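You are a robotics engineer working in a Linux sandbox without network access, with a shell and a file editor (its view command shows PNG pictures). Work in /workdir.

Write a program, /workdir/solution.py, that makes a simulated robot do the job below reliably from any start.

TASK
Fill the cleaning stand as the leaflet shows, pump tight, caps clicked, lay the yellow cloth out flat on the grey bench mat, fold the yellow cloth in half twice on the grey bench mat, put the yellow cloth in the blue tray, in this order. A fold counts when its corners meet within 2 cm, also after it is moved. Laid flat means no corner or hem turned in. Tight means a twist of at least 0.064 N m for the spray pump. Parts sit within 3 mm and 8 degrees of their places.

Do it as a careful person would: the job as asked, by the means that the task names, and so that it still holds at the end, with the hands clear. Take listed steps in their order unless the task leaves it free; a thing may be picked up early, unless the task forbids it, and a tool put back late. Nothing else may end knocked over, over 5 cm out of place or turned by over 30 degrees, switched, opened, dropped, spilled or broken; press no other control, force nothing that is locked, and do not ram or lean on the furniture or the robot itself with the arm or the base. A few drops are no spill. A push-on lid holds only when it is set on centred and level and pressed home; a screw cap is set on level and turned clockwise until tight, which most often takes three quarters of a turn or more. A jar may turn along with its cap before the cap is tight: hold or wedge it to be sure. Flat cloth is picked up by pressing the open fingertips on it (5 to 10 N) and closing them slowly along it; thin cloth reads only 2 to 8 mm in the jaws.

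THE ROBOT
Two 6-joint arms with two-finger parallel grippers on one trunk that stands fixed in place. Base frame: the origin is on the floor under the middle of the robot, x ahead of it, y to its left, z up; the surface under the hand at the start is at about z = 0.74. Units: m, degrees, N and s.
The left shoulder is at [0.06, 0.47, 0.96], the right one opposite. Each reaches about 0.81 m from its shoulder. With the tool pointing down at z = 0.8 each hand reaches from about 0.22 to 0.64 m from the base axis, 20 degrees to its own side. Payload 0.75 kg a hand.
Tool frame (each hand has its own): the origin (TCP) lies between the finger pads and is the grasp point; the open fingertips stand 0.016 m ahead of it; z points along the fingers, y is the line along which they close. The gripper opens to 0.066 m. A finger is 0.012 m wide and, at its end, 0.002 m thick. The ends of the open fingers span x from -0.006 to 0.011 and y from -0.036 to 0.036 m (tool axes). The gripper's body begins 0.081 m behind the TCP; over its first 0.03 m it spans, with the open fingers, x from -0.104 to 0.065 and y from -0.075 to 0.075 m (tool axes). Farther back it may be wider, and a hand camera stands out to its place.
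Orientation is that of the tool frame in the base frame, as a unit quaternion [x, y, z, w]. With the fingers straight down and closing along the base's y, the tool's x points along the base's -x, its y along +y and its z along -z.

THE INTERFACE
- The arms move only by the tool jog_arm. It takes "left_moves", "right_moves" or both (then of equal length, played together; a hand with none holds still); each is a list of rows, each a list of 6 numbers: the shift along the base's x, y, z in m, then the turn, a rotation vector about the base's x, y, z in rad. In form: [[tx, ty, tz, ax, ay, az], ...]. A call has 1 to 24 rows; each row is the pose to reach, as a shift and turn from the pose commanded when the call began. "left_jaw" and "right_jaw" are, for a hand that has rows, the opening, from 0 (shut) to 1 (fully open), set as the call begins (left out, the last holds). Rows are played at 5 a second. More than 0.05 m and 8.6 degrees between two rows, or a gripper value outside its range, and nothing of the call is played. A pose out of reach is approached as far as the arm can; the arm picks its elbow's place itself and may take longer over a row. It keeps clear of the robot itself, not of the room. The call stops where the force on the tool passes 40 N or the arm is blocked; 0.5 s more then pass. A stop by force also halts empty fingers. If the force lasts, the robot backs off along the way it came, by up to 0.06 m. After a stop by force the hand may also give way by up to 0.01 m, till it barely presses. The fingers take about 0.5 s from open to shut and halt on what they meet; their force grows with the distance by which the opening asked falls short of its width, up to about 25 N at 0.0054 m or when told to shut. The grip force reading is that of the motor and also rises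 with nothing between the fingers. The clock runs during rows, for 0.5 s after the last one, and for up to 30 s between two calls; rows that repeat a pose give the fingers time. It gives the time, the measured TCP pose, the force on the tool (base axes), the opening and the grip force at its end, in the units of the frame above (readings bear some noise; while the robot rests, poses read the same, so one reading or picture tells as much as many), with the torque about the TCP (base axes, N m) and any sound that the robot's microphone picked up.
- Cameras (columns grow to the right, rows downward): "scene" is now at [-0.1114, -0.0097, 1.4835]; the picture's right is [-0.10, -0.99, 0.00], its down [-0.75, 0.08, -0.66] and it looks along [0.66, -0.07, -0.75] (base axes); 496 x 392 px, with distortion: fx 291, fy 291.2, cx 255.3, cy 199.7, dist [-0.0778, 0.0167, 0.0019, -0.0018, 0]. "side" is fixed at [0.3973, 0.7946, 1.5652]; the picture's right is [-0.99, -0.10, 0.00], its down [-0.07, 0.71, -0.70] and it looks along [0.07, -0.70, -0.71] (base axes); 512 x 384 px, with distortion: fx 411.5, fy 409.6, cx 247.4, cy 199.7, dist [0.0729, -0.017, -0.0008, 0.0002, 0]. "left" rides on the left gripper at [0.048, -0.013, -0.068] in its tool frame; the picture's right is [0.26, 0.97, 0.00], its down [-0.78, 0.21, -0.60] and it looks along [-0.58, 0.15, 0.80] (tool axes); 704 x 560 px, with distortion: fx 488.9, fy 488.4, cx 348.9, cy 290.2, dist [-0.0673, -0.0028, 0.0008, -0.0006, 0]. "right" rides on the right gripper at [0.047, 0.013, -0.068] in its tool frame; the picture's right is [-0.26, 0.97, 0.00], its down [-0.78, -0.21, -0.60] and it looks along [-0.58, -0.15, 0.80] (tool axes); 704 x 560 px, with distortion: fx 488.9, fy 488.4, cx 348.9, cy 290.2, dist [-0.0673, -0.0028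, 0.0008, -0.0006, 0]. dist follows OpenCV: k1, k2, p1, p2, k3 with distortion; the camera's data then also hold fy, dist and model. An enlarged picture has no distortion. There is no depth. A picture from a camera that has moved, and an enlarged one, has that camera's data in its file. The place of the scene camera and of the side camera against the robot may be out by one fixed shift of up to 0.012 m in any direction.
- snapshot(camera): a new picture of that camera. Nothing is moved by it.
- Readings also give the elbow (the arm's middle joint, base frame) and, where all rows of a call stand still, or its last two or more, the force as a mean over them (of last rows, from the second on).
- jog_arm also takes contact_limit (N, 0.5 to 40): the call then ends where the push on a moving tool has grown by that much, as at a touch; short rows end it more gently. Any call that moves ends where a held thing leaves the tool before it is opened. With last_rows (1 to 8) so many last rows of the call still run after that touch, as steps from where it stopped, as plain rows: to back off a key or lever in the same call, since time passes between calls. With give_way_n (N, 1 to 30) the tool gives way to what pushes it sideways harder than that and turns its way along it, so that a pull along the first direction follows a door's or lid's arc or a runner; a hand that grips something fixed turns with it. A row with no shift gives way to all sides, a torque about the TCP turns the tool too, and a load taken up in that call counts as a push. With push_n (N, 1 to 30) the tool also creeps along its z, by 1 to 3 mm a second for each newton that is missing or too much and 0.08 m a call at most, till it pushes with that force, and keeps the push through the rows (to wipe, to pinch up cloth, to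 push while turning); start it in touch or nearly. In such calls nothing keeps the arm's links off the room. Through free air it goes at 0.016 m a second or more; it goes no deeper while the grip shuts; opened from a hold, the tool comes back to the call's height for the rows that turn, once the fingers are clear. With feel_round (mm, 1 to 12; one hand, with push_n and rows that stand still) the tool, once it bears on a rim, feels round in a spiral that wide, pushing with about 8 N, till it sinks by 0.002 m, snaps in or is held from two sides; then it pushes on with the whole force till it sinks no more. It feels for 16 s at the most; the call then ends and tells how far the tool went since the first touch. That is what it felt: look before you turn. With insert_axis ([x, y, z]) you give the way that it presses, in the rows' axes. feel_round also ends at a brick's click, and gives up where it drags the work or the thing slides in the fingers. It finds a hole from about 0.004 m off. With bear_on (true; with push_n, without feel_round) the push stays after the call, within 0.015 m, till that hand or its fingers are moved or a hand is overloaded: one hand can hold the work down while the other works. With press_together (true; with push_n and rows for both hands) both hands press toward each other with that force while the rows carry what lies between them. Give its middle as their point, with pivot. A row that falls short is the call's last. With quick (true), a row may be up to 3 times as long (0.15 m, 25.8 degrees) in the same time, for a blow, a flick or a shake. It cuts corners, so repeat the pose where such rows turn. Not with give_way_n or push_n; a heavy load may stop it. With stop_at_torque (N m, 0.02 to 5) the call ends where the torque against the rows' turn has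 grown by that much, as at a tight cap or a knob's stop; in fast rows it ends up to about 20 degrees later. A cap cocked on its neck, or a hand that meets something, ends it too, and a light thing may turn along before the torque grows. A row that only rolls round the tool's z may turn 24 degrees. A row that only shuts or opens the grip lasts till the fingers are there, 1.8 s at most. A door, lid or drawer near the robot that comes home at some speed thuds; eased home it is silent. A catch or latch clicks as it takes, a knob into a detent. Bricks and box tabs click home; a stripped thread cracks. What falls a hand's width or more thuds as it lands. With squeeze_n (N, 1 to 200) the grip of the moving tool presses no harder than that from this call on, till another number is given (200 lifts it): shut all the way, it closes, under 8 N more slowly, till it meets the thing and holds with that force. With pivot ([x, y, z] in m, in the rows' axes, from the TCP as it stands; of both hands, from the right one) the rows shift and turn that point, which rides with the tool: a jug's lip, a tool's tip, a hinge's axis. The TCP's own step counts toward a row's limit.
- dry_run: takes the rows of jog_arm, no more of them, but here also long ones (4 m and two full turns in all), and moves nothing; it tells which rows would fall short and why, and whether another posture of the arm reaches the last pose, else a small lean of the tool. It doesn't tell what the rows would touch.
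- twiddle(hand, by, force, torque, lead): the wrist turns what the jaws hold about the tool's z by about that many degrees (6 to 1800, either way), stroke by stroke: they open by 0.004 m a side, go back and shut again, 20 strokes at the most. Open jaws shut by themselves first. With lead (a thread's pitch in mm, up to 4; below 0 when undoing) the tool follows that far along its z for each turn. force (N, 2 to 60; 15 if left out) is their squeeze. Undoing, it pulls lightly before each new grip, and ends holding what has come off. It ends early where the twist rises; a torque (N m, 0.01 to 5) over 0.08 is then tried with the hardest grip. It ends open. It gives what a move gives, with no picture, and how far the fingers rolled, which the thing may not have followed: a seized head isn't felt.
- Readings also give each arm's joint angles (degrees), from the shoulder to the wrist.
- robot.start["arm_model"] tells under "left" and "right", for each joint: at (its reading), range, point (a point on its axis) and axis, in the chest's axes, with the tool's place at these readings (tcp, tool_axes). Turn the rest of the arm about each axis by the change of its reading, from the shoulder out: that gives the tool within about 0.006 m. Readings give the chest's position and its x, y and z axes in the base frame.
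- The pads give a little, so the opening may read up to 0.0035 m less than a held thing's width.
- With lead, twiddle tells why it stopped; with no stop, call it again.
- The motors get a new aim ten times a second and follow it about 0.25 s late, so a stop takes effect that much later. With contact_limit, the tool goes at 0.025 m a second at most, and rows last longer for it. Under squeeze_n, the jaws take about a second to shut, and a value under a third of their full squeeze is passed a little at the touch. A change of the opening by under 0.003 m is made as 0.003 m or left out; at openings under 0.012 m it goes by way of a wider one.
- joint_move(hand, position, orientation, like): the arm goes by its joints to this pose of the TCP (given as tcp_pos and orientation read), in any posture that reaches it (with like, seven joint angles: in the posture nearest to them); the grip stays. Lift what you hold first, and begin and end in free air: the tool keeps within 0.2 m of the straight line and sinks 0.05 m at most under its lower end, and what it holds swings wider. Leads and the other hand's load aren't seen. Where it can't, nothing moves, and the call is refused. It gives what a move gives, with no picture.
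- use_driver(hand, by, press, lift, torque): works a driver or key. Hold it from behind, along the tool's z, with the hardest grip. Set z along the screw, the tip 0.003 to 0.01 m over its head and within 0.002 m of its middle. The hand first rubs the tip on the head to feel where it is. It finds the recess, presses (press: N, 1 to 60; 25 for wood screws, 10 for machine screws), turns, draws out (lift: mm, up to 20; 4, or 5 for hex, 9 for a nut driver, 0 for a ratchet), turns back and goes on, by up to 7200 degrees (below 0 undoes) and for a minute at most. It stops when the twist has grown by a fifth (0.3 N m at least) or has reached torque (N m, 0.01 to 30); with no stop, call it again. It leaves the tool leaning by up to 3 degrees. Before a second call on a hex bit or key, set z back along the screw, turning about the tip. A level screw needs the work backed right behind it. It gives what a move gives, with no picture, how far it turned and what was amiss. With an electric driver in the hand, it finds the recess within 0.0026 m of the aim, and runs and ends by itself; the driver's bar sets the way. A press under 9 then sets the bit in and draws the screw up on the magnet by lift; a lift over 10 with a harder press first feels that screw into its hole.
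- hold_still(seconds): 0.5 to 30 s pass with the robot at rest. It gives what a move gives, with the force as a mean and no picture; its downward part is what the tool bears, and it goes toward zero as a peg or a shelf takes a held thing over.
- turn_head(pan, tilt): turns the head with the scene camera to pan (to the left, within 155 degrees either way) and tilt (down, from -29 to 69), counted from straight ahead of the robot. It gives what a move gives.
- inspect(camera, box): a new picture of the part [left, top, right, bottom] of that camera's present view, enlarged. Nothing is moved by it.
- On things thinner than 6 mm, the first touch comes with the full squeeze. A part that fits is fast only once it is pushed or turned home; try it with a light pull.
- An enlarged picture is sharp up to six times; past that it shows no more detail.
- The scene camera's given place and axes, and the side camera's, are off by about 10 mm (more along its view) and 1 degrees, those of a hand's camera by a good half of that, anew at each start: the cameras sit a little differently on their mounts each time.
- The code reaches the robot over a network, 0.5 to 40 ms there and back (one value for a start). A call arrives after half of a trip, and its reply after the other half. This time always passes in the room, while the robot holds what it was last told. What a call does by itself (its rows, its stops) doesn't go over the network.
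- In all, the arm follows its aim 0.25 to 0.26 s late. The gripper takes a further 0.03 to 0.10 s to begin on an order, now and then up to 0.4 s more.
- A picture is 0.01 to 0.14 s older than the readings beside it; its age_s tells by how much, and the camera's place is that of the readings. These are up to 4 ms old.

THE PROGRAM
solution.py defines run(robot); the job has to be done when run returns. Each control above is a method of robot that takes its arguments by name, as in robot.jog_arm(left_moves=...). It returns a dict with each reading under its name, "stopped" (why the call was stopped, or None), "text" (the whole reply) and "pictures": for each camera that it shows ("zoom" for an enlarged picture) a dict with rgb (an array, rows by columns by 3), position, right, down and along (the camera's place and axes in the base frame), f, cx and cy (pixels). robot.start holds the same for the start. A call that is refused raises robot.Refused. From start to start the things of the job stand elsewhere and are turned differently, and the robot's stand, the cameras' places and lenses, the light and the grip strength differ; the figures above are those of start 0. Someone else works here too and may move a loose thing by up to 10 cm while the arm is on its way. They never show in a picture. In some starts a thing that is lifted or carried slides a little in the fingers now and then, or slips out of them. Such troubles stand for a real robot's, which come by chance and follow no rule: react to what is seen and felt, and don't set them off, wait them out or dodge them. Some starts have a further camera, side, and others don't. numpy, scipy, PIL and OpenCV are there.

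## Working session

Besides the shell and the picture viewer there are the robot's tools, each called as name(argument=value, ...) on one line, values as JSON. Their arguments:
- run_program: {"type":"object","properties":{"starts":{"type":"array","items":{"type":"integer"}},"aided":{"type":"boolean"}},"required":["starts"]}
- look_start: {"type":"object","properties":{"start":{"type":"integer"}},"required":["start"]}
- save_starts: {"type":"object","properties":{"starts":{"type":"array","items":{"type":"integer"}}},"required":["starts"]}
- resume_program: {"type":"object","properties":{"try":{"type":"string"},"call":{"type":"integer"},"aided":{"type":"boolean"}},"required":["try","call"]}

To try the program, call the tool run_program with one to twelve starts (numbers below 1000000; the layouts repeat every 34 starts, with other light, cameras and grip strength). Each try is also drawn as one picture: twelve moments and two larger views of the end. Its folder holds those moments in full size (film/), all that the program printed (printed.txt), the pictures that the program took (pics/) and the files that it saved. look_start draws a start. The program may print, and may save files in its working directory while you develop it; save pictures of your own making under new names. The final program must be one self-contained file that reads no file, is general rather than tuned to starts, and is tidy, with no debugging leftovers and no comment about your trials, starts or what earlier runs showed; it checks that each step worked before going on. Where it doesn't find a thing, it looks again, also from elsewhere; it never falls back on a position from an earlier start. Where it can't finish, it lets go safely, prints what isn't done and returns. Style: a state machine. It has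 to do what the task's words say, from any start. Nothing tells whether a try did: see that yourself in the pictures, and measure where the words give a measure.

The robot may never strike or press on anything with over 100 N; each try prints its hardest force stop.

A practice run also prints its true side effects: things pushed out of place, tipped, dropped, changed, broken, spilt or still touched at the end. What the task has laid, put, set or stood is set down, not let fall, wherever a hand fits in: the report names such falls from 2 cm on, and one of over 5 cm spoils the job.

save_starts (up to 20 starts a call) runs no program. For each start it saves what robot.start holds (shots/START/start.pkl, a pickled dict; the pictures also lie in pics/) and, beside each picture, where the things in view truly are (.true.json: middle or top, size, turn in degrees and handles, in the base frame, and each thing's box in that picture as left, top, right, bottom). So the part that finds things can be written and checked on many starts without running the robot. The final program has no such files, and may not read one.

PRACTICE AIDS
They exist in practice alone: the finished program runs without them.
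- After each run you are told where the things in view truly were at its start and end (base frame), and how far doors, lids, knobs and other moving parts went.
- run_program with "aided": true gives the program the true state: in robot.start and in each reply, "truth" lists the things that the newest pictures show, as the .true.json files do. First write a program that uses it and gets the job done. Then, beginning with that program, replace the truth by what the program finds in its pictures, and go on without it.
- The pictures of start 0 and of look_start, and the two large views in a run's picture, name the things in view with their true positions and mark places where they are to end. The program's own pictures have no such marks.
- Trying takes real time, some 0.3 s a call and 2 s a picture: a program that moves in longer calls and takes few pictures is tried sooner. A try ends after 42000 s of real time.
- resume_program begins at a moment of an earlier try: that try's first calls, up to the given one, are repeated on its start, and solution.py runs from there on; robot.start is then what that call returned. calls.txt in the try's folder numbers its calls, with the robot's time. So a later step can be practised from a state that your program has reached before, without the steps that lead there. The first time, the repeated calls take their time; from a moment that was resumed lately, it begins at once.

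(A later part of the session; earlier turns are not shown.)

```bash
cd /workdir; cat parts/p40_arm.py parts/p72_mover.py
```

```text
# ---------------------------------------------------------------- moving the arms

ROW_SHIFT, ROW_TURN, MOST_ROWS = 0.048, 8.3 * DEG, 24
COMPLIANCE = np.array([0.25, 0.14, 0.13, 0.8, 0.8, 5.0]) * DEG  # of each joint, per N m


def straight(hand, start, end, step):
    """Poses on the straight way, turning the way round that the wrist can go."""
    move = start.offset_to(end)
    if length(move[3:]) > 1.5:
        halfway = forward(hand, (inverse(hand, start) + inverse(hand, end)) / 2).R
        move[3:] = min(move[3:], move[3:] - 2 * np.pi * unit(move[3:]),
                       key=lambda way: length(rotvec_of(turn(way / 2) @ start.R @ halfway.T)))
    return [Pose(start.p + move[:3] * s, turn(move[3:] * s) @ start.R) for s in eased(move, step)]


def by_joints(hand, start, end, step):
    """Poses on the way on which all joints turn evenly."""
    first, last = inverse(hand, start), inverse(hand, end)
    move = np.r_[start.offset_to(end)[:3], (last - first)[3:] * 1.2]
    return [forward(hand, first + (last - first) * s) for s in eased(move, step)]


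def eased(move, step):
    """The shares of a move that its rows reach; a fast move ends on a short row."""
    rows = max(length(move[:3]) / step, length(move[3:]) / (7.5 * DEG))
    count = max(1, int(np.ceil(rows)))
    shares = np.arange(1, count + 1) / count
    return np.r_[shares[:-1], 1 - 0.2 / count, 1] if rows > 0.5 and step > 0.015 else shares


def fits_rows(hand, aims):
    """Whether each step between these joint aims is short enough for a row."""
    poses = [forward(hand, aim) for aim in aims]
    steps = np.array([start.offset_to(end) for start, end in zip(poses, poses[1:])])
    return length(steps[:, :3]).max() < ROW_SHIFT and length(steps[:, 3:]).max() < ROW_TURN


class Arm:
    """One arm: where it truly is, and how far its soft, rubbing joints have to be led."""

    def __init__(self, hand, calibration, reply):
        self.hand = hand
        self.calibration = calibration
        self.read(reply)
        self.aim = self.q.copy()
        self.lean = np.zeros(6)
        self.anchored = False

    def read(self, reply):
        self.q = read_joints(self.hand, reply)
        self.width = reply[self.hand + "_grip_width"]
        self.force = np.array(reply[self.hand + "_contact_force"])
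        self.torque = np.array(reply[self.hand + "_wrist_torque"])

    @property
    def pose(self):
        return forward(self.hand, self.q + self.calibration.offsets(self.hand))

    def give(self, q):
        """How far each joint sags under its aim, and the half width of its friction band."""
        _, wrist, tool, axes = chain(self.hand, q)
        lever = (length((wrist - SHOULDER[self.hand])[:2]) + length((tool.p - SHOULDER[self.hand])[:2])) / 2
        hanging = -np.cross(axes[3:5], tool.p - wrist)[:, 2]
        sag = np.array([0, 3.0 * lever - 0.15, 0.4, 1.7 * hanging[0], 1.7 * hanging[1] - 0.05, 0])
        band = np.array([0.2, 0.45 + 1.6 * lever, 0.5, 0.35, 0.3, 0.3])
        return sag * DEG, band * DEG

    def aims_along(self, poses):
        """Joint aims that lead the true tool through the poses."""
        aims, place = [], self.q.copy()
        for pose in poses:
            q = inverse(self.hand, pose) - self.calibration.offsets(self.hand)
            sag, band = self.give(q)
            moves = np.abs(q - place) > 0.25 * DEG
            self.lean = np.where(moves, np.sign(q - place), self.lean * [0.5, 1, 0.8, 0.5, 0.5, 0.5])
            place = np.where(moves, q, place)
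            aims.append(q - sag + self.lean * band)
        return aims

    def pushing(self, force):
        """The change of the joints' aims that makes a blocked tool push with that force."""
        return COMPLIANCE * (force @ jacobian(self.hand, self.q)[:3])


class Cell:
    """The robot with both arms and its cameras."""

    def __init__(self, robot):
        self.robot = robot
        self.calibration = Calibration()
        self.arms = {hand: Arm(hand, self.calibration, robot.start) for hand in HANDS}
        self.lens = dict(robot.start["pictures"])
        self.heard = ""

    def call(self, control, **arguments):
        try:
            reply = getattr(self.robot, control)(**arguments)
        except self.robot.Refused as refusal:
            raise Trouble(f"{control} was refused: {refusal}") from refusal
        for arm in self.arms.values():
            if arm.hand + "_tcp_pos" in reply:
                arm.read(reply)
        self.heard += reply["text"]
        return reply

    def anchor(self, hand, pose):
        """Go there by the joints, through free air; afterwards the commanded pose is known."""
        arm = self.arms[hand]
        aim = arm.aims_along([pose])[-1]
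        commanded = forward(hand, aim)
        self.call("joint_move", hand=hand, position=commanded.p.tolist(), like=readings_of(hand, aim).tolist(),
                  orientation=Rotation.from_matrix(commanded.R).as_quat().tolist())
        arm.aim, arm.anchored = aim, True

    def play(self, aims, jaws=None, **options):
        """Send joint aims, a list for each hand, as rows; returns why the robot stopped, if it did."""
        rows = {hand: [self.arms[hand].aim] for hand in aims}
        for k in range(max(len(own) for own in aims.values())):
            for parts in itertools.count(1):
                legs = {hand: np.linspace(rows[hand][-1], own[min(k, len(own) - 1)], parts + 1) for hand, own in aims.items()}
                if all(fits_rows(hand, leg) for hand, leg in legs.items()):
                    break
            for hand, leg in legs.items():
                rows[hand] += list(leg[1:])
        pending = {hand: own[1:] for hand, own in rows.items()}
        stopped = None
        while any(pending.values()) and not stopped:
            arguments = dict(options)
            for hand in aims:
                arm, batch = self.arms[hand], pending[hand][:MOST_ROWS]
                start = forward(hand, arm.aim)
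                arguments[hand + "_moves"] = [start.offset_to(forward(hand, aim)).tolist() for aim in batch]
                if jaws and hand in jaws:
                    arguments[hand + "_jaw"] = float(np.clip(jaws[hand] / JAW_SPAN, 0, 1))
                arm.aim, pending[hand] = batch[-1], pending[hand][MOST_ROWS:]
            reply = self.call("jog_arm", **arguments)
            stopped = reply["stopped"] or ("a pose was out of reach" if "out of reach" in reply["text"] else None)
        if stopped:
            for hand in aims:
                self.lose_anchor(hand)
        return stopped

    def lose_anchor(self, hand):
        """The robot has changed the arm's aim by itself, to about the one that keeps the arm where it is."""
        arm = self.arms[hand]
        arm.aim, arm.anchored = arm.q - arm.give(arm.q)[0], False

    def follow(self, paths, jaws=None, **options):
        """Lead the hands through lists of true poses."""
        stopped = self.play({hand: self.arms[hand].aims_along(path) for hand, path in paths.items()}, jaws, **options)
        if stopped:
            raise Trouble("the move was stopped: " + stopped)

    def move(self, hand, pose, step=0.04, jaw=None, **options):
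        self.move_both({hand: pose}, step, None if jaw is None else {hand: jaw}, **options)

    def move_both(self, poses, step=0.04, jaws=None, **options):
        self.follow({hand: straight(hand, self.arms[hand].pose, pose, step) for hand, pose in poses.items()}, jaws, **options)

    def grip(self, jaws, rows=1, **options):
        """Stand still while the fingers go to these openings."""
        self.play({hand: [self.arms[hand].aim] * rows for hand in jaws}, jaws, **options)

    def view(self, camera, around=None, margin=0.0):
        """A new picture, or the part of it around some points, enlarged, with a margin in metres."""
        if around is None:
            picture = self.lens[camera] = self.call("snapshot", camera=camera)["pictures"][camera]
        else:
            whole, points = self.placed(camera, self.lens[camera]), np.reshape(around, (-1, 3))
            pixels = whole.project(points)
            half = np.ptp(pixels, axis=0) / 2 + margin / whole.pixel_size(points.mean(0))
            half = whole.size * np.clip((half / whole.size).max(), 1 / 12, 0.5)
            middle = np.clip((pixels.min(0) + pixels.max(0)) / 2, half, whole.size - half)
            box = np.rint(np.r_[middle - half, middle + half]).astype(int).tolist()
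            picture = self.call("inspect", camera=camera, box=box)["pictures"]["zoom"]
        view = self.placed(camera, picture)
        view.postures = {hand: (arm.q, arm.width) for hand, arm in self.arms.items()}
        self.hide_arms(view)
        return view

    def placed(self, camera, picture):
        basis = given_pose(picture) if camera == "scene" else self.arms[camera].q
        return View(picture, camera, basis, self.calibration.camera_pose(camera, basis))

    def hide_arms(self, view):
        pieces = []
        for hand, (q, width) in view.postures.items():
            pieces += arm_pieces(hand, q + self.calibration.offsets(hand), width)[:6 if hand == view.camera else None]
        hide_pieces(view, pieces)


def looking_at(hand, place, yaw, target):
    """The tool pose at this place whose camera has the target between and above the fingers."""
    pose = Pose(place, tool_down(yaw))
    for _ in range(3):
        camera = pose * CAMERA_MOUNT[hand]
        pose.R = turn_between(camera.R @ unit([0, -0.08, 1]), unit(target - camera.p)) @ pose.R
    return pose


class Mover:
    """Takes the hands through free air."""

    def __init__(self, bench):
        self.bench, self.cell, self.planner = bench, bench.cell, Planner(bench)

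    def travel(self, goals, width=None, load=None):
        """Go to a pose for each hand, on a clear route; load is the grip on a part that comes along."""
        arms, paths = self.cell.arms, {}
        for hand, goal in goals.items():
            legs = self.planner.route(hand, arms[hand].pose, goal, max(arms[hand].width, width or 0), load)
            paths[hand] = [pose for leg in legs for pose in leg + leg[-1:]][:-1]
        self.cell.follow(paths, None if width is None else dict.fromkeys(goals, width))
        for hand, goal in goals.items():
            if length(arms[hand].pose.p - goal.p) > 0.009:
                self.cell.anchor(hand, goal)
            if length(arms[hand].pose.p - goal.p) > 0.014:
                raise Trouble(f"the {hand} hand falls short")

    def park(self, hands=HANDS):
        away = {hand: PARKED[hand] for hand in hands if length(self.cell.arms[hand].pose.p - PARKED[hand].p) > 0.03}
        if away:
            self.travel(away)

    def withdraw(self, hand):
        """Open the fingers and take the hand up and away, from wherever it has come to a stop."""
        arm = self.cell.arms[hand]
        if length(arm.pose.p - PARKED[hand].p) > 0.03:
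            if arm.width < 0.055:
                self.cell.grip({hand: arm.width + 0.012}, 2, squeeze_n=200)
            back = arm.pose * HOVER
            rise = UP * max(0, TABLE + 0.15 - arm.pose.p[2])
            high = pulled_in(hand, back.shifted(rise + 0.03 * unit(at_height(PARKED[hand].p - back.p, 0))))
            self.cell.play({hand: arm.aims_along(straight(hand, arm.pose, back, 0.012) + straight(hand, back, high, 0.025))})
            self.cell.anchor(hand, high)
            try:
                self.park([hand])
            except Trouble:
                self.cell.anchor(hand, PARKED[hand])
```

```bash
cd /workdir/dev; cat t_ev.py; cat dv.py; python3 t_ev.py 017 2>&1 | cut -c1-220 | head -70
```

```text
"""fold geometry from events.pkl: t_ev.py RUN.."""
import sys,glob,pickle
from dv import *
np.set_printoptions(precision=0,suppress=True,linewidth=240)
def events(d):
    try: f=open(d+'/events.pkl','rb')
    except OSError: return []
    E=[]
    while True:
        try: E.append(pickle.load(f))
        except EOFError: return E
def folds(run):
    for d in sorted(glob.glob(f'/workdir/runs/{run}_start*')):
        cur=None
        for e in events(d):
            if e['tag']=='corners': cur=dict(dir=d.split('/')[-1],corners=e,ends=[],layers=e['folds'])
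            elif cur is not None:
                if e['tag']=='ends': cur['ends'].append(e)
                else: cur[e['tag']]=e
                if e['tag']=='judge':
                    if 'folded' in cur: yield cur
                    cur=None
def spread(C): return length((C[:,None]-C[None])[...,:2]).max()*1e3
if __name__=='__main__':
  FF=[r for run in sys.argv[1:] for r in folds(run)]
  for r in FF:
    if r['layers']!=1: continue
    c0,cf,cj=r['corners']['C'],r['folded']['C'],r['judge']['C']; seen=r['corners']['data']
    H=[int(length((c0-c)[:,:2]).argmin()) for c in seen]; rest=[i for i in range(4) if i not in H]; Ly=[rest[int(length(c0[rest]-c0[i]).argmin())] for i in H]
    bias=seen-c0[H]; bias[:,2]=0; ends=r['folded']['ends']; al=unit(ends[1]-ends[0]); way=np.cross(al,UP); F=np.array([al,way])*1e3
    f=lambda v:(v@F.T).ravel(); T=np.array([r['folded']['tips'][h][0] for h in HANDS]); fl=np.array([r['folded']['flap'][h] for h in HANDS])*1e3
    rel=(cj[H]-T+bias)@F.T; rel[:,0]+=fl[:,1]; rel[:,1]-=fl[:,0]
    st=''.join('HS'[int(r['taken']['C'][i][2]-r['taken']['tips'][h][0][2]>0.012)] for h,i in zip(HANDS,H))
    print(r['dir'][9:],r['judge']['n'],st,'F1 top-ly',f(cj[H]-cj[Ly]),'d',length((cj[H]-cj[Ly])[:,:2])*1e3,'sighterr',f(ends-r['ends'][-1]['C'][Ly]-bias),'lymv',f(r['ends'][-1]['C'][Ly]-r['ends'][0]['C'][Ly]),f(cf[Ly]-r['ends'][-1]['C'][Ly]),f(cj[Ly]-cf[Ly]),'c-tip',rel.ravel(),'flap',fl[:,0],'z',cj[H,2]*1e3-740)
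  for r in FF:
    if r['layers']!=2: continue
    c0,cf,cj=r['corners']['C'],r['folded']['C'],r['judge']['C']; seen=r['corners']['data'][1]
    o=np.argsort(length((c0-seen)[:,:2])); O,I=sorted(o[:2],key=lambda i:c0[i,2]); B,T=sorted(o[2:],key=lambda i:c0[i,2])
    ends=r['folded']['ends']; al=unit(ends[1]-ends[0]); way=np.cross(UP,al); F=np.array([way,al])*1e3; f=lambda v:F@v
    bias=f(seen)-np.array([min(f(c0[O])[0],f(c0[I])[0]),max(f(c0[O])[1],f(c0[I])[1])]); cl=r['ends'][-1]['C']
    serr=f(ends[1])-bias-np.maximum(f(cl[B]),f(cl[T])); tip=r['folded']['tips']['right'][0]; fl=np.array(r['folded']['flap']['right'])*1e3
    print(r['dir'][9:],r['judge']['n'],'F2 I-O0',f(c0[I]-c0[O]),'T-B0',f(c0[T]-c0[B]),'w',np.array(list(r['taken']['w'].values()))*1e3,'bias',bias,'sighterr',serr,'Bmv',f(cl[B]-r['ends'][0]['C'][B]),f(cf[B]-cl[B]),f(cj[B]-cf[B]),'after-B: T',f(cj[T]-cj[B]),'I',f(cj[I]-cj[B]),'O',f(cj[O]-cj[B]),'I,O-tip-flap',f(cj[I]-tip)+bias-[fl[0],-fl[1]],f(cj[O]-tip)+bias-[fl[0],-fl[1]],'max %.0f'%spread(cj))
"""offline helpers: views from a run's log"""
import build,pickle,cv2,numpy as np
from harness import read_log
from mont import mont
sol=build.load(); globals().update({k:v for k,v in sol.__dict__.items() if not k.startswith('__')})
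class Run:
    def __init__(s,name,cal=None):
        s.dir='/workdir/runs/'+name; s.L=read_log(s.dir); s.cal=Calibration(); s.cal.values=pickle.load(open(cal or s.dir+'/cal.pkl','rb'))
        s.q=[]; q={}; s.T=[]; T={}; s.w=[]; w={}
        for n,e in s.L:
            for h in HANDS:
                if h+'_tcp_pos' in e: q[h]=read_joints(h,e); w[h]=e[h+'_grip_width']
            for t in e.get('truth',[]): T[t['name']]=t
            s.q.append(dict(q)); s.T.append(dict(T)); s.w.append(dict(w))
    def tool(s,n,h): return forward(h,s.q[n][h]+s.cal.offsets(h))
    def view(s,n):
        e=s.L[n][1]; cam=e['args']['camera']; p=dict(list(e['pics'].values())[0]); p['rgb']=np.ascontiguousarray(cv2.imread(s.dir+'/img/%04d.png'%n)[...,::-1])
        bs=given_pose(p) if cam=='scene' else s.q[n][cam]; return View(p,cam,bs,s.cal.camera_pose(cam,bs))
    def shots(s): return [n for n,(name,e) in enumerate(s.L) if name in('snapshot','inspect')]
def draw(im,v,pts,col=(0,0,255),closed=False,k=1):
    cv2.polylines(im,[np.rint(((v.project(np.asarray(pts))+0.5)*k-0.5)*16).astype(np.int32)],closed,col,1,cv2.LINE_AA,4)
def bgr(v,k=1,g=1):
    im=np.ascontiguousarray((255*(v.rgb[...,::-1]/255)**g).astype(np.uint8)); return im if k==1 else cv2.resize(im,None,fx=k,fy=k,interpolation=cv2.INTER_CUBIC)
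def masked(R,n):
    v=R.view(n); P=[]
    for h in HANDS:
        p=arm_pieces(h,R.q[n][h]+R.cal.offsets(h),R.w[n][h]); P+=p[:6] if h==v.camera else p
    hide_pieces(v,P); return v
def dots(im,v,th,col=(0,0,255),k=1,others=()):
    for p in (v.project(th.edges(v,others)[0])+0.5)*k-0.5: cv2.circle(im,tuple(np.rint(p*16).astype(int)),10,col,-1,cv2.LINE_AA,4)

def shape_of(n): return PARTS[n].shape if n in PARTS else FIXTURES[n][0] if n in FIXTURES else POST if n=='post' else LEAFLET
def restored(f):
    b=Bench(None); d=pickle.load(open(f,'rb')); b.things={n:Thing(shape_of(n),Pose(*v)) for n,v in d['things'].items()}; b.mounted=d['mounted']; b.mat=d['mat']; b.heap=d['heap']; return b
102 347 HS F1 top-ly [12.  7.  7. -8.] d [13. 11.] sighterr [ 2.  4.  1. -0.] lymv [ 0. -2.  1.  3.] [0. 0. 0. 0.] [-0.  1.  0.  0.] c-tip [ 1. -2. -0. -6.] flap [34. 35.] z [ 9. 11.]
192 477 HH F1 top-ly [13.  4.  3. -7.] d [14.  8.] sighterr [ 3. -0.  1. -5.] lymv [0. 0. 0. 0.] [0. 0. 0. 0.] [-0. -1.  0.  0.] c-tip [ 2. -2. -4. -0.] flap [36. 36.] z [14.  8.]
78 430 HS F1 top-ly [12. 10.  7. -1.] d [16.  7.] sighterr [-1. -0.  2.  0.] lymv [-0. -1.  0.  0.] [ 0.  0. -1.  1.] [0. 0. 0. 0.] c-tip [ 6.  6. -3.  2.] flap [35. 36.] z [15. 12.]
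80 315 HH F1 top-ly [22. 14. 29. -1.] d [27. 29.] sighterr [ 2. 19. 23. 29.] lymv [ 1. -1.  3.  3.] [ 0.  0. -2. 10.] [ 0.  0. -0. -1.] c-tip [  5. -10.  -1. -17.] flap [35. 36.] z [28. 40.]
83 342 HH F1 top-ly [ 7.  3.  3. -3.] d [8. 4.] sighterr [-0.  3.  0. -0.] lymv [0. 0. 0. 0.] [0. 0. 0. 0.] [0. 0. 0. 0.] c-tip [-0. -5. -4. -2.] flap [35. 35.] z [9. 9.]
102 381 F2 I-O0 [12.  6.] T-B0 [ 7. -8.] w [7. 4.] bias [ 5. -2.] sighterr [ 4. -7.] Bmv [-1.  0.] [18. -0.] [0. 0.] after-B: T [10. -7.] I [-6. -4.] O [-16. -13.] I,O-tip-flap [-2.  4.] [-13.  -5.] max 27
192 514 F2 I-O0 [13.  2.] T-B0 [ 2. -7.] w [7. 5.] bias [ 4. -1.] sighterr [  3. -18.] Bmv [-2.  1.] [ 9. -4.] [0. 0.] after-B: T [ 5. -7.] I [  6. -11.] O [ -3. -17.] I,O-tip-flap [2. 3.] [-7. -3.] max 17
78 464 F2 I-O0 [12. 10.] T-B0 [ 7. -2.] w [8. 3.] bias [-1.  2.] sighterr [  1. -15.] Bmv [0. 0.] [-1.  1.] [-1.  0.] after-B: T [ 9. -1.] I [ 17. -15.] O [ 10. -21.] I,O-tip-flap [2. 0.] [-5. -5.] max 23
83 395 F2 I-O0 [8. 2.] T-B0 [ 3. -3.] w [11.  4.] bias [-2.  0.] sighterr [  2. -13.] Bmv [0. 0.] [4. 1.] [0. 0.] after-B: T [ 4. -2.] I [  7. -15.] O [-19. -23.] I,O-tip-flap [ 1. -2.] [-25. -10.] max 31
```

```bash
cd /workdir/dev; cat t_f2v.py; cat mk.py; cat e10.py; cat ed.py
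```

```text
"""fold-2 landing pictures with truth: t_f2v.py RUN start [k]"""
from t_ev import *
run,s=sys.argv[1:3]; lay=int(sys.argv[3]) if len(sys.argv)>3 else 2; which=int(sys.argv[4]) if len(sys.argv)>4 else 0
r=[r for r in folds(run) if r['dir'].endswith('start'+s) and r['layers']==lay][which]; R=Run(r['dir']); ims=[];lab=[]
seen=r['corners']['data']; c0=r['corners']['C']
bias=at_height(np.mean([c-c0[length((c0-c)[:,:2]).argmin()] for c in (seen if lay==1 else seen[1:])],0),0)*0
for e in r['ends']:
    for n in range(e['n']-2,e['n']+1):
        v=masked(R,n); im=bgr(v,g=0.8)
        try: m=cloth_mask(v); cv2.drawContours(im,cv2.findContours(m.astype(np.uint8),cv2.RETR_EXTERNAL,cv2.CHAIN_APPROX_NONE)[0],-1,(0,0,255),1)
        except Trouble: pass
        for p in e['C']: cv2.circle(im,tuple(np.clip(v.project(p[None])[0],-999,1999).astype(int)),3,(255,0,0),-1)
        for p in e['data']: cv2.circle(im,tuple(np.clip(v.project(p[None])[0],-999,1999).astype(int)),4,(0,255,0),1)
        ims.append(im); lab.append('%d %s'%(n,v.camera))
cv2.imwrite('/tmp/m.png',mont(ims,3,560,lab))
"""mk.py exp.py -> solution.py = parts + experiment (which defines exp(robot))"""
import sys,build
src=build.source().replace('def run(robot)','def run_job(robot)')
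src+='\n\nimport sys,traceback,pickle,time\nsys.path.insert(0,"/workdir/dev")\nfrom harness import Tap\ncv2.setNumThreads(1)\n'+open(sys.argv[1]).read()+'''
def run(robot):
    global note,TAP
    TAP=Tap(robot); note=TAP.note
    try: exp(TAP)
    except Exception: note(traceback.format_exc())
    TAP.end()
'''
open('/workdir/solution.py','w').write(src); compile(src,'solution.py','exec')
exec(open('/workdir/dev/e9.py').read())
def TC(): return np.array(TAP.truth['yellow cloth']['own_corners'])
class XFolder(Folder):
    over,variant,trials=0,0,0
    def shoot(s,tag,cams=('scene',)):
        pts=np.array([s.tip(h).p for h in HANDS]+list(at_height(p,TABLE) for p in TC()))
        ns=[]
        for c in cams: s.cell.view(c,*((pts,0.07) if c=='scene' else ())); ns.append(TAP.n)
        s.rec['ev'].append(dict(tag=tag,n=ns,C=TC(),tips={h:(s.tip(h).p,s.tip(h).R) for h in HANDS},w={h:s.cell.arms[h].width for h in HANDS}))
    def take_corners(s,quad,pinches):
        along,inward=unit(quad[1]-quad[0]),pinches['left'].inward; layers=pinches['left'].layers
        near=s.peek(pinches); C=TC(); n=TAP.n
        corners=[s.sight_corner(h,near[h],pinches[h],c,unit(inward+along*SIDE[h])) for h,c in zip(HANDS,quad)]
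        if layers==1:
            if not s.rec.get('held'):
                s.held=[int(length((C-c)[:,:2]).argmin()) for c in corners]; rest=[i for i in range(4) if i not in s.held]
                s.ly=[rest[int(length(C[rest]-C[i]).argmin())] for i in s.held]
            s.bias=np.array([at_height(c-C[i],0) for c,i in zip(corners,s.held)]); note('  bias',s.bias*1e3)
        else:
            P=C[[s.held[0],s.ly[0]]]; b=at_height(inward*(P@inward).min()+along*(P@along).max(),TABLE+0.008)+s.bias[1]
            pinches['right'].shift(b-corners[1]); note('  bounding',(b-corners[1])*1e3); corners[1]=b; s.side=corners[0]-corners[1]
        s.rec.update(held=s.held,ly=s.ly,layers=layers,bias=s.bias,corners=corners,C0=C,peek=n,inward=inward)
        s.take(pinches)
        for p,c in zip(pinches.values(),corners): p.flap,p.beside=(p.pinned-c)@inward,(p.pinned-c)@along
        s.rec['flap']={h:(p.flap,p.beside) for h,p in pinches.items()}
        note("  flaps",{h:(p.flap*1e3,p.beside*1e3,s.cell.arms[h].width*1e3) for h,p in pinches.items()})
        s.shoot('taken')
    def sight_ends(s,guesses,way,reach,layers):
        s.shoot('sight',('scene',) if s.over and s.trials>1 else ('scene','left','right')); C=TC()
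        if layers==1: e=C[s.ly]+s.bias
        else:
            P=C[[s.held[1],s.ly[1]]]; al=-unit(at_height(s.side,0)); w=np.cross(UP,al)
            b=at_height(w*(P@w).max()+al*(P@al).max(),TABLE+0.008)+s.bias[1]; e=np.array([b+s.side,b])
        s.rec['ev'][-1].update(guess=guesses,ends=e)
        return e+folding_way(e,layers)*s.over
    def on_arc(s,pinches,ends,angle):
        layers,along=pinches['left'].layers,unit(ends[1]-ends[0])
        way,low,tips=folding_way(ends,layers),(0.017,0.029,0.021,0.023)[s.variant]+(0.008 if layers==2 else -0.005 if s.over else 0),{}
        for (hand,pinch),end in zip(pinches.items(),ends):
            radius=CLOTH_SIDE/2-pinch.flap+s.over/2
            lead=(along*LEAD+way*SIDE[hand]*LEAD_ASIDE)*(layers==1)*(1+np.cos(angle))/2
            back=pinch.flap-FLAP_LOSS[layers]+radius*(1-np.cos(angle))
            tips[hand]=at_height(end+along*pinch.beside+lead-way*back,TABLE+low+(radius-low)*np.sin(angle))
        s.rec['goal']=tips; s.rec['way']=way
        P=s.posed(pinches,tips,wrap(bearing(np.cross(UP,along))-bearing(pinches['left'].inward)),upright=layers==1)
        if s.over:
            T=P['left']*TIP; P['left']=Pose(T.p,turn(np.cross(way,UP)*max(0,20*DEG-np.arcsin(T.R[:,2]@way)))@T.R)*TIP.inverse()
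        return P
    def release(s,way):
        A=s.cell.arms; v=s.variant
        if v==0: return s.let_go(way*0.015)
        s.holding=[]
        if v==2:
            out={h:A[h].pose.R[:,1]*np.sign(A[h].pose.R[:,1]@way) for h in HANDS}
            s.cell.play({h:A[h].aims_along([A[h].pose.shifted(out[h]*d) for d in (0.007,0.014,0.014)]) for h in HANDS},{h:A[h].width+0.028 for h in HANDS},squeeze_n=200)
        else: s.cell.grip({h:A[h].width+(0.024 if v==1 else 0.05) for h in HANDS},2,squeeze_n=200)
        s.shoot('opened')
        s.sweep([{h:s.shifted_hold(h,way*0.008*(v==1)+UP*r) for h in HANDS} for r in (0.025,0.07)],0.02)
    def land(s,pinches,waypoints,ends):
        layers=pinches['left'].layers
        s.sweep(waypoints[:-4],0.025); s.sweep(waypoints[-4:],0.015)
        for reach,angles in ((0.06,[90]),(0.025,[70,50,30]),(0.015,[15,0])):
            ends=s.sight_ends(ends,folding_way(ends,layers),reach,layers)
            s.sweep([s.on_arc(pinches,ends,a*DEG) for a in angles],0.013)
        s.shoot('folded',('scene',) if s.over else ('scene','left','right'))
        s.open_sides[layers-1]=way=folding_way(ends,layers); s.release(way)
        s.shoot('after',('scene',) if s.over else ('scene','left','right'))
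        s.rec.update(variant=s.variant,over=s.over); pickle.dump(s.rec,open('trials.pkl','ab')); note('  TRIAL',layers,s.variant,s.over)
    def fold(s,quad,pinches,waypoints,ends):
        layers=pinches['left'].layers; note('  FOLD',layers,ends); s.rec=dict(ev=[])
        s.take_corners(quad,pinches)
        while layers==1 and s.trials<6 and TAP.t<900:
            s.over,s.variant=0.042,(S+s.trials)%4; s.trials+=1
            e=np.array([[ends[0][0],-0.028,TABLE],[ends[0][0]+0.3,-0.028,TABLE]])
            turning=wrap(np.pi/2-bearing(pinches['left'].inward))
            s.land(pinches,waypoints[:-5]+s.half_lay(pinches,e,turning),e)
            quad=TC()[s.held]+s.bias; quad=np.array([at_height(p,TABLE+LAYER) for p in quad]); al=unit(quad[1]-quad[0])
            pinches={h:Pinch(c+al*SIDE[h]*BESIDE,np.cross(UP,al),BITE,1) for h,c in zip(HANDS,quad)}
            s.plan_pinches(pinches,15); note('  repinch',[(round(p.yaw/DEG),round(angle_between(p.tool.R[:,2],-UP)/DEG)) for p in pinches.values()]); s.rec=dict(ev=[],held=s.held)
            s.take_corners(quad,pinches)
            turning=wrap(bearing(ends[1]-ends[0])-bearing(al))
            waypoints=[s.posed(pinches,{h:p.spot+p.inward*x+UP*z for h,p in pinches.items()}) for x,z in ((0.07,0.13),(0.1,0.26))]+s.half_lay(pinches,ends,turning)
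        s.over,s.variant=0,1+(S+layers)%3
        s.land(pinches,waypoints,ends)
        if layers==2:
            c=TC().mean(0)
            for yaw in (0,50,100,150):
                try:
                    P=looking_at('right',c-heading(yaw*DEG)*0.06+UP*0.13,yaw*DEG,c)
                    if within_reach('right',P) and s.bench.arm_room('right',P,JAW_SPAN,['cloth'])>0.01:
                        s.park(['left']); s.travel({'right':P},JAW_SPAN); s.cell.view('right'); note('  STACKPIC',yaw)
                except Trouble as t: note('  nopic',t)
def exp(robot):
    global JOB
    JOB=Job(robot); JOB.folder=XFolder(JOB.bench); MOST_TRIES.update(spread=12,fold=4,stow=2)
    may=JOB.may_try; JOB.may_try=lambda a,n=None: may(a,n) and TAP.t<1250
    JOB.run()
_probe=probe
def probe(tag,name=None):
    if tag not in ('twist','taken'): _probe(tag,name)
def sub(f,a,b):
    f='/workdir/parts/'+[x for x in __import__('os').listdir('/workdir/parts') if x.startswith(f)][0]
    s=open(f).read(); assert s.count(a)==1,(f,s.count(a),a); open(f,'w').write(s.replace(a,b))
def cut(f,a,z,b):
    """replace from a up to (not including) z"""
    f='/workdir/parts/'+[x for x in __import__('os').listdir('/workdir/parts') if x.startswith(f)][0]
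    s=open(f).read(); assert s.count(a)==1,(f,s.count(a),a); i=s.index(a); j=s.index(z,i+1) if z else len(s); open(f,'w').write(s[:i]+b+s[j:])
```

```bash
cd /workdir/dev; cat > t_y.py <<'EOF'
from t_ev import *
ims=[];lab=[]
for r in folds('017'):
    if r['layers']!=2: continue
    R=Run(r['dir']); e=r['released']
    for n in (e['n']-1,e['n']):
        v=masked(R,n); im=bgr(v,g=1)
        if v.camera=='right':
            im2=im.copy()
            for p in e['C']: cv2.circle(im2,tuple(np.clip(v.project(p[None])[0],-999,1999).astype(int)),3,(255,0,0),-1)
            im=im2
        ims.append(im); lab.append('%s %d %s'%(r['dir'][9:],n,v.camera))
cv2.imwrite('/tmp/m.png',mont(ims,4,480,lab))
EOF
python3 t_y.py; grep -c STACKPIC ../runs/016*/notes.txt
```

```text
../runs/016_start35/notes.txt:3
../runs/016_start40/notes.txt:3
../runs/016_start46/notes.txt:2
../runs/016_start55/notes.txt:4
../runs/016_start57/notes.txt:5
../runs/016_start61/notes.txt:6
../runs/016_start67/notes.txt:4
../runs/016_start73/notes.txt:0
../runs/016_start74/notes.txt:0Traceback (most recent call last):
  File "/workdir/dev/t_y.py", line 7, in <module>
    v=masked(R,n); im=bgr(v,g=1)
  File "/workdir/dev/dv.py", line 25, in masked
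    v=R.view(n); P=[]
  File "/workdir/dev/dv.py", line 17, in view
    e=s.L[n][1]; cam=e['args']['camera']; p=dict(list(e['pics'].values())[0]); p['rgb']=np.ascontiguousarray(cv2.imread(s.dir+'/img/%04d.png'%n)[...,::-1])
                     ~~~~~~~~~^^^^^^^^^^
KeyError: 'camera'
```

View /tmp/m.png

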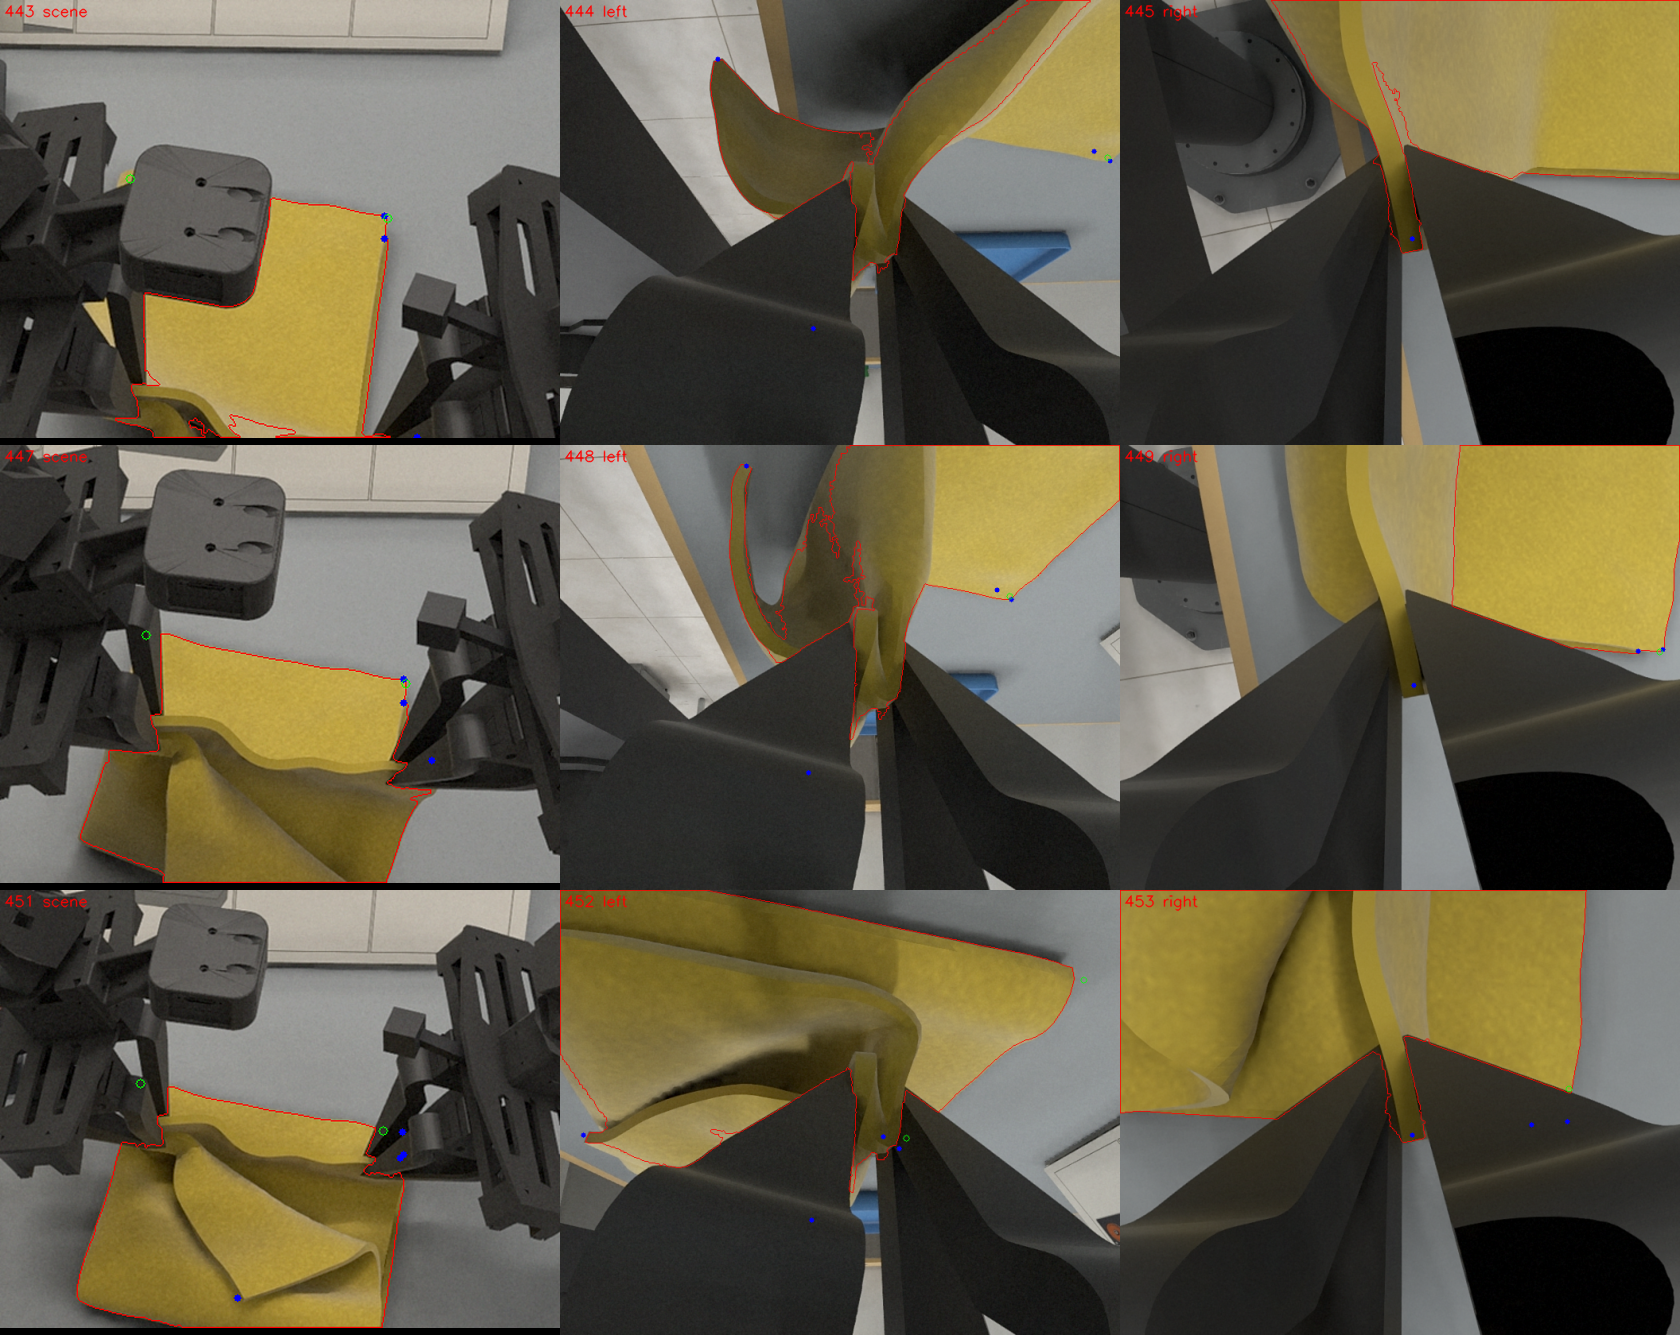

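```bash
cd /workdir/dev; cat > t_y.py <<'EOF'
from t_ev import *
import re
ims=[];lab=[]
for d in sorted(glob.glob('/workdir/runs/016_start*')):
    ns=[int(re.match(r'\[(\d+)',l).group(1)) for l in open(d+'/notes.txt') if 'STACKPIC' in l]
    if not ns: continue
    R=Run(d.split('/')[-1])
    for n in ns[:2]:
        v=masked(R,n); im=bgr(v,g=1)
        for p in R.T[n]['yellow cloth']['own_corners']: cv2.circle(im,tuple(np.clip(v.project(np.array(p)[None])[0],-999,1999).astype(int)),2,(255,0,0),-1)
        ims.append(im); lab.append('%s %d %s'%(d[-3:],n,v.camera))
cv2.imwrite('/tmp/m.png',mont(ims[:12],4,480,lab[:12]))
EOF
python3 t_y.py
```

```text
(no output)
```

View /tmp/m.png

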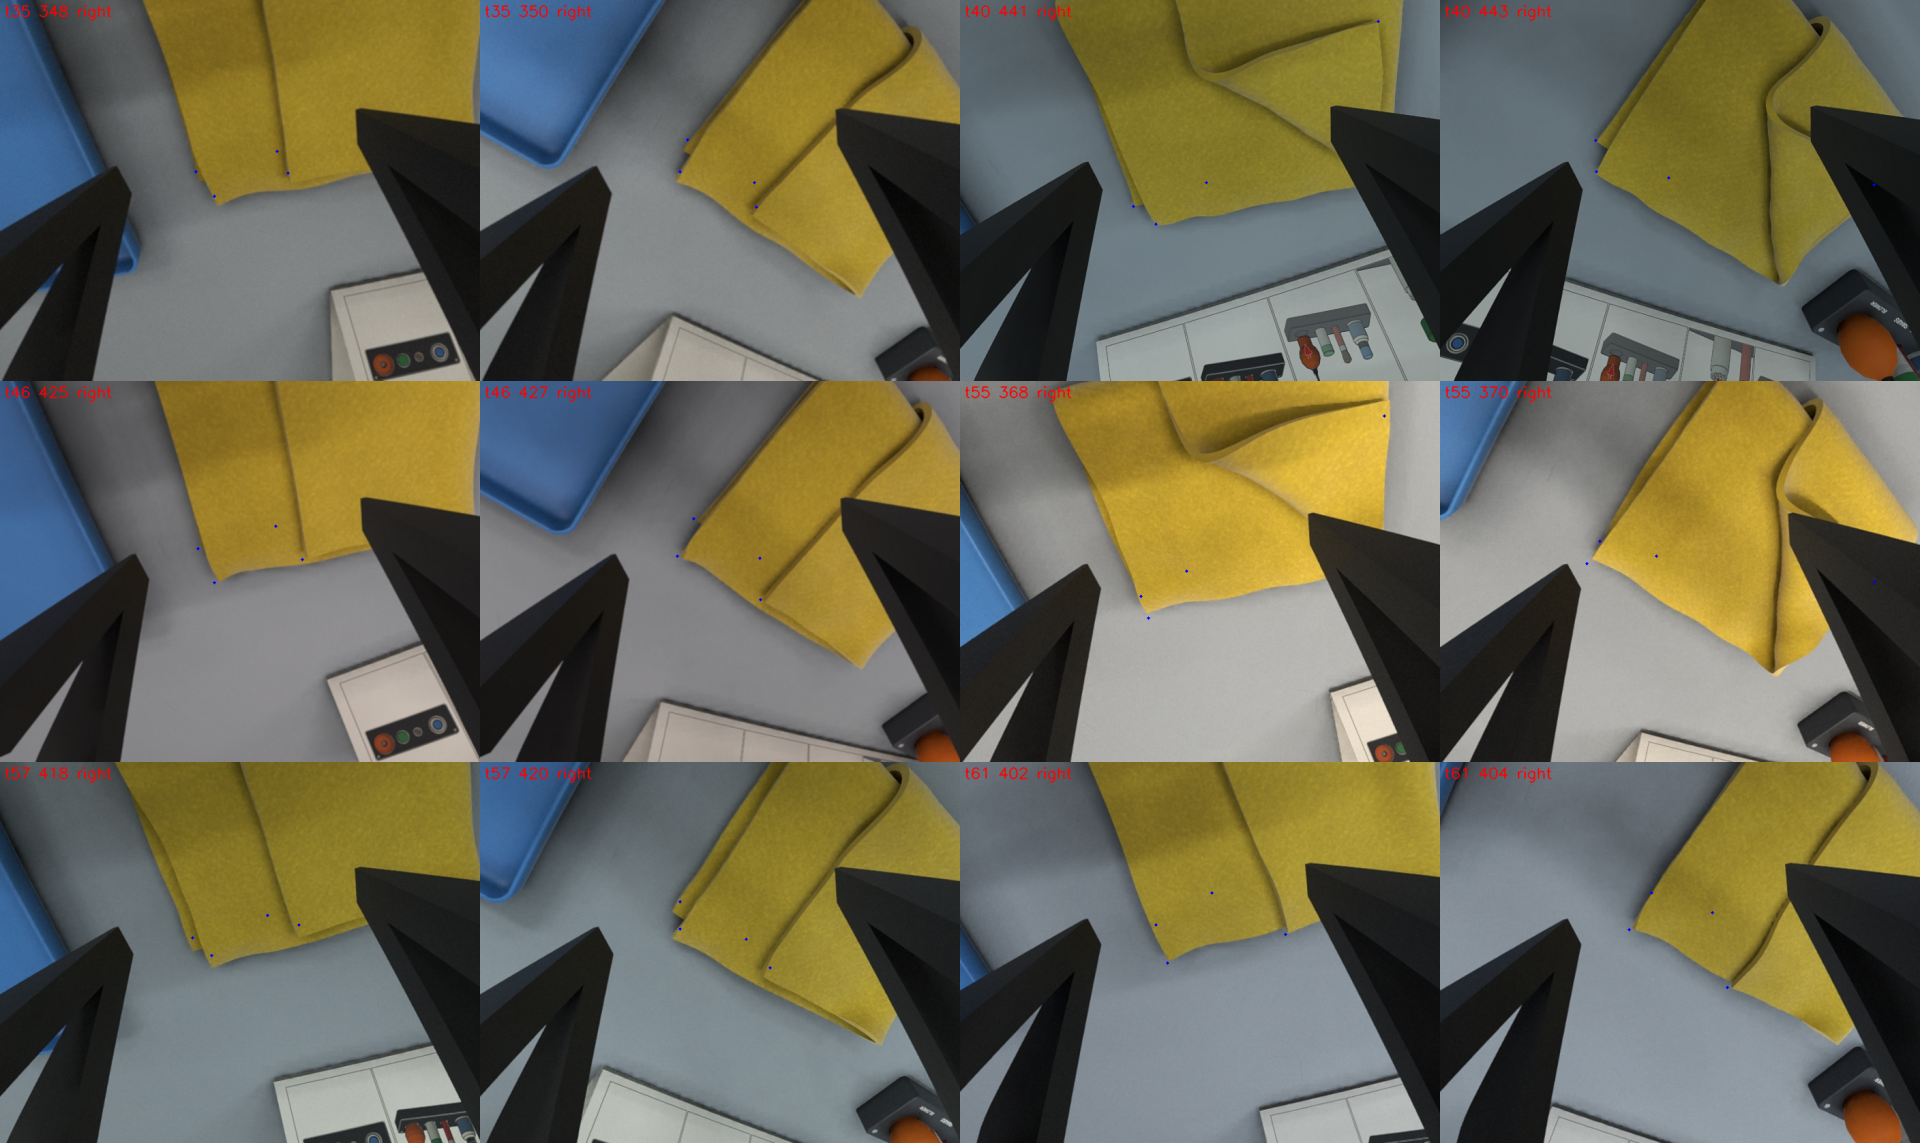

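```bash
cd /workdir/dev; cat ../parts/p20_body.py; sed -n '/^class View/,$p' ../parts/p00_base.py; grep -n "def tones" -A14 ../parts/p60_see.py ../parts/p50_shapes.py ../parts/p55_things.py | cut -d- -f3- | head -30
```

```text
# ---------------------------------------------------------------- the gripper's bulk

FINGER_SECTIONS = np.array([[16.3, -2, 9, 2], [-10, -11.5, 13, 14.5], [-45, -24, 19, 26], [-77, -22, 18, 22]]) * MM
GRIPPER_BOXES = np.array([[[-28, 28], [-75, 75], [-108, -77]], [[-108, -28], [-22, 22], [-135, -98]],
                          [[28, 66], [-27, 27], [-92, -67]], [[-38, 38], [-38, 38], [-228, -108]]]) * MM
FINGERTIP = np.array([0.0035, 0.0, 0.016])


def finger_pieces(width):
    """Both fingers as lists of eight corners, in the tool's axes."""
    return [np.array([[x, side * (width / 2 + y), z] for z, *xs, thick in FINGER_SECTIONS[k:k + 2]
                      for x in xs for y in (0, thick)]) for k in range(3) for side in (-1, 1)]


def body_pieces():
    return [np.array(list(itertools.product(*box))) for box in GRIPPER_BOXES]


def skin(corners, spacing):
    """Points all over the surface of a piece with eight corners."""
    cube = corners.reshape(2, 2, 2, 3)
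    shares = [np.linspace(0, 1, int(length(np.diff(cube, axis=k)).max() / spacing) + 2) for k in range(3)]
    grid = np.stack(np.meshgrid(*shares, indexing="ij"), -1).reshape(-1, 3)
    grid = grid[((grid == 0) | (grid == 1)).any(1)]
    weights = np.stack([1 - grid, grid], -1)
    return np.einsum("ni,nj,nk,ijkc->nc", weights[:, 0], weights[:, 1], weights[:, 2], cube)


BODY_SKIN = np.concatenate([skin(piece, 0.02) for piece in body_pieces()])
FINGER_SKIN = np.concatenate([skin(piece, 0.007 + 0.002 * k) for k, piece in enumerate(finger_pieces(0.002))])


def finger_skin(width):
    return FINGER_SKIN + np.outer(np.sign(FINGER_SKIN[:, 1]), [0, width / 2 - 0.001, 0])


def link_piece(start, end, radius):
    first, second = across(unit(end - start))
    return np.array([p + radius * (a * first + b * second) for p in (start, end) for a in (-1, 1) for b in (-1, 1)])


FOREARM_SKIN = skin(link_piece(np.zeros(3), UP * FOREARM, 0.034), 0.05)


def arm_pieces(hand, q, width):
    """The fingers, the gripper's body, the forearm and the upper arm, in base axes."""
    elbow, wrist, tool, _ = chain(hand, q)
    return ([tool.world(piece) for piece in finger_pieces(width) + body_pieces()]
            + [link_piece(elbow, wrist, 0.036), link_piece(SHOULDER[hand], elbow, 0.05)])


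def arm_skin(hand, pose, width):
    """Points on the fingers, then on the gripper's body and the forearm, with the tool at this pose."""
    elbow, wrist, _, _ = chain(hand, inverse(hand, pose))
    return np.r_[pose.world(np.r_[finger_skin(width), BODY_SKIN]), Pose(wrist, frame_along(elbow - wrist)).world(FOREARM_SKIN)]


def hide_pieces(view, pieces):
    """Mark the pixels that these convex pieces cover."""
    cover = np.zeros(view.hidden.shape, np.uint8)
    for piece in pieces:
        local = view.pose.local(skin(piece, 0.03))
        local = local[unit(local)[:, 2] > 0.25]
        if len(local) > 2:
            cv2.fillConvexPoly(cover, cv2.convexHull(np.rint(view.project(view.pose.world(local))).astype(np.int32)), 1)
    view.hidden = cv2.dilate(cover, np.ones((5, 5), np.uint8)) > 0


def within_reach(hand, pose, bend=16 * DEG):
    """Whether the joints can take the tool there, with some room to their limits."""
    q = inverse(hand, pose)
    return (q[1] < 79 * DEG and bend < q[2] < 136 * DEG and abs(q[3]) < 150 * DEG
            and 10 * DEG < q[4] < 120 * DEG and abs(q[5]) < 166 * DEG)


def fingertip_drop(R, width):
    """How far the fingertips reach below the TCP."""
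    return -(np.concatenate(finger_pieces(width)[:2]) @ R[2]).min()


class View:
    """A picture with the camera that took it: its lens, its pose, and the reading that this is based on."""

    def __init__(self, picture, camera, basis, pose):
        self.rgb, self.camera, self.basis, self.pose = picture["rgb"], camera, basis, pose
        self.postures = {}
        self.focal = np.array([picture["f"], picture.get("fy", picture["f"])], float)
        self.centre = np.array([picture["cx"], picture["cy"]], float)
        self.dist = np.array(picture.get("dist", np.zeros(5)), float)
        self.size = np.array(self.rgb.shape[1::-1])
        self.hidden = np.zeros(self.rgb.shape[:2], bool)
        self.cache = {}

    def project(self, points):
        local = self.pose.local(points)
        flat = local[..., :2] / np.maximum(local[..., 2:], 1e-5)
        if self.dist.any():
            k1, k2, p1, p2, k3 = self.dist
            near = np.clip(flat, -1.1, 1.1)
            x, y = near[..., 0], near[..., 1]
            r2 = x * x + y * y
            gain = r2 * (k1 + r2 * (k2 + r2 * k3))
            flat = flat + np.stack([x * gain + 2 * p1 * x * y + p2 * (r2 + 2 * x * x),
                                    y * gain + 2 * p2 * x * y + p1 * (r2 + 2 * y * y)], -1)
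        return flat * self.focal + self.centre

    def undistort(self, pixels):
        flat = (np.asarray(pixels, float) - self.centre) / self.focal
        if not self.dist.any() or not flat.size:
            return flat
        return cv2.undistortPointsIter(flat.reshape(-1, 1, 2), np.eye(3), self.dist, None, None,
                                       (3, 12, 1e-7)).reshape(flat.shape)

    def rays(self, pixels):
        flat = self.undistort(pixels)
        return unit(np.concatenate([flat, np.ones_like(flat[..., :1])], -1) @ self.pose.R.T)

    def on_level(self, pixels, z):
        """Where the rays through these pixels meet the height z."""
        rays = self.rays(pixels)
        return self.pose.p + rays * ((z - self.pose.p[2]) / np.minimum(rays[..., 2], -0.15))[..., None]

    def shows(self, pixels, margin=0):
        """Which pixels lie in the picture and are not hidden by the robot."""
        inside = ((pixels >= margin) & (pixels <= self.size - 1 - margin)).all(-1)
        return inside & ~self.pick(self.hidden, pixels)

    def pick(self, image, pixels):
        at = np.clip(np.rint(pixels), 0, self.size - 1).astype(int)
        return image[at[..., 1], at[..., 0]]

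    def pixel_size(self, point):
        return length(point - self.pose.p) / self.focal[0]


def sample(image, pixels):
    """The image's values at an array (rows, columns, 2) of places between pixels."""
    at = np.ascontiguousarray(pixels, np.float32)
    return cv2.remap(image, at, None, cv2.INTER_LINEAR, borderMode=cv2.BORDER_REPLICATE)


def given_pose(picture):
    u, _, v = np.linalg.svd(np.c_[picture["right"], picture["down"], picture["along"]])
    return Pose(picture["position"], u @ v)


../parts/p60_see.py:22:def tones(view):
    """Redness, blueness and brightness of each pixel, as logarithms against the grey mat."""
    if "tones" not in view.cache:
        rgb = cv2.GaussianBlur(view.rgb.astype(np.float32), (0, 0), 0.8)
        pixels = view.project(MID_BENCH)
        seen = view.pick(rgb, pixels[view.shows(pixels)])
        seen = seen[(seen.mean(1) > 70) & (np.ptp(seen, axis=1) < 0.22 * seen.mean(1))]
        mat = np.median(seen, 0) if len(seen) > 20 else np.full(3, 128, np.float32)
        red, green, blue = cv2.split(np.log(rgb / mat + 0.04))
        view.cache["tones"] = np.dstack([red - green, blue - green, np.maximum(np.maximum(red, green), blue)])
    return view.cache["tones"]


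def likeness(tone, colour):
    """How well, from 0 to 1, these tones match that colour."""
```

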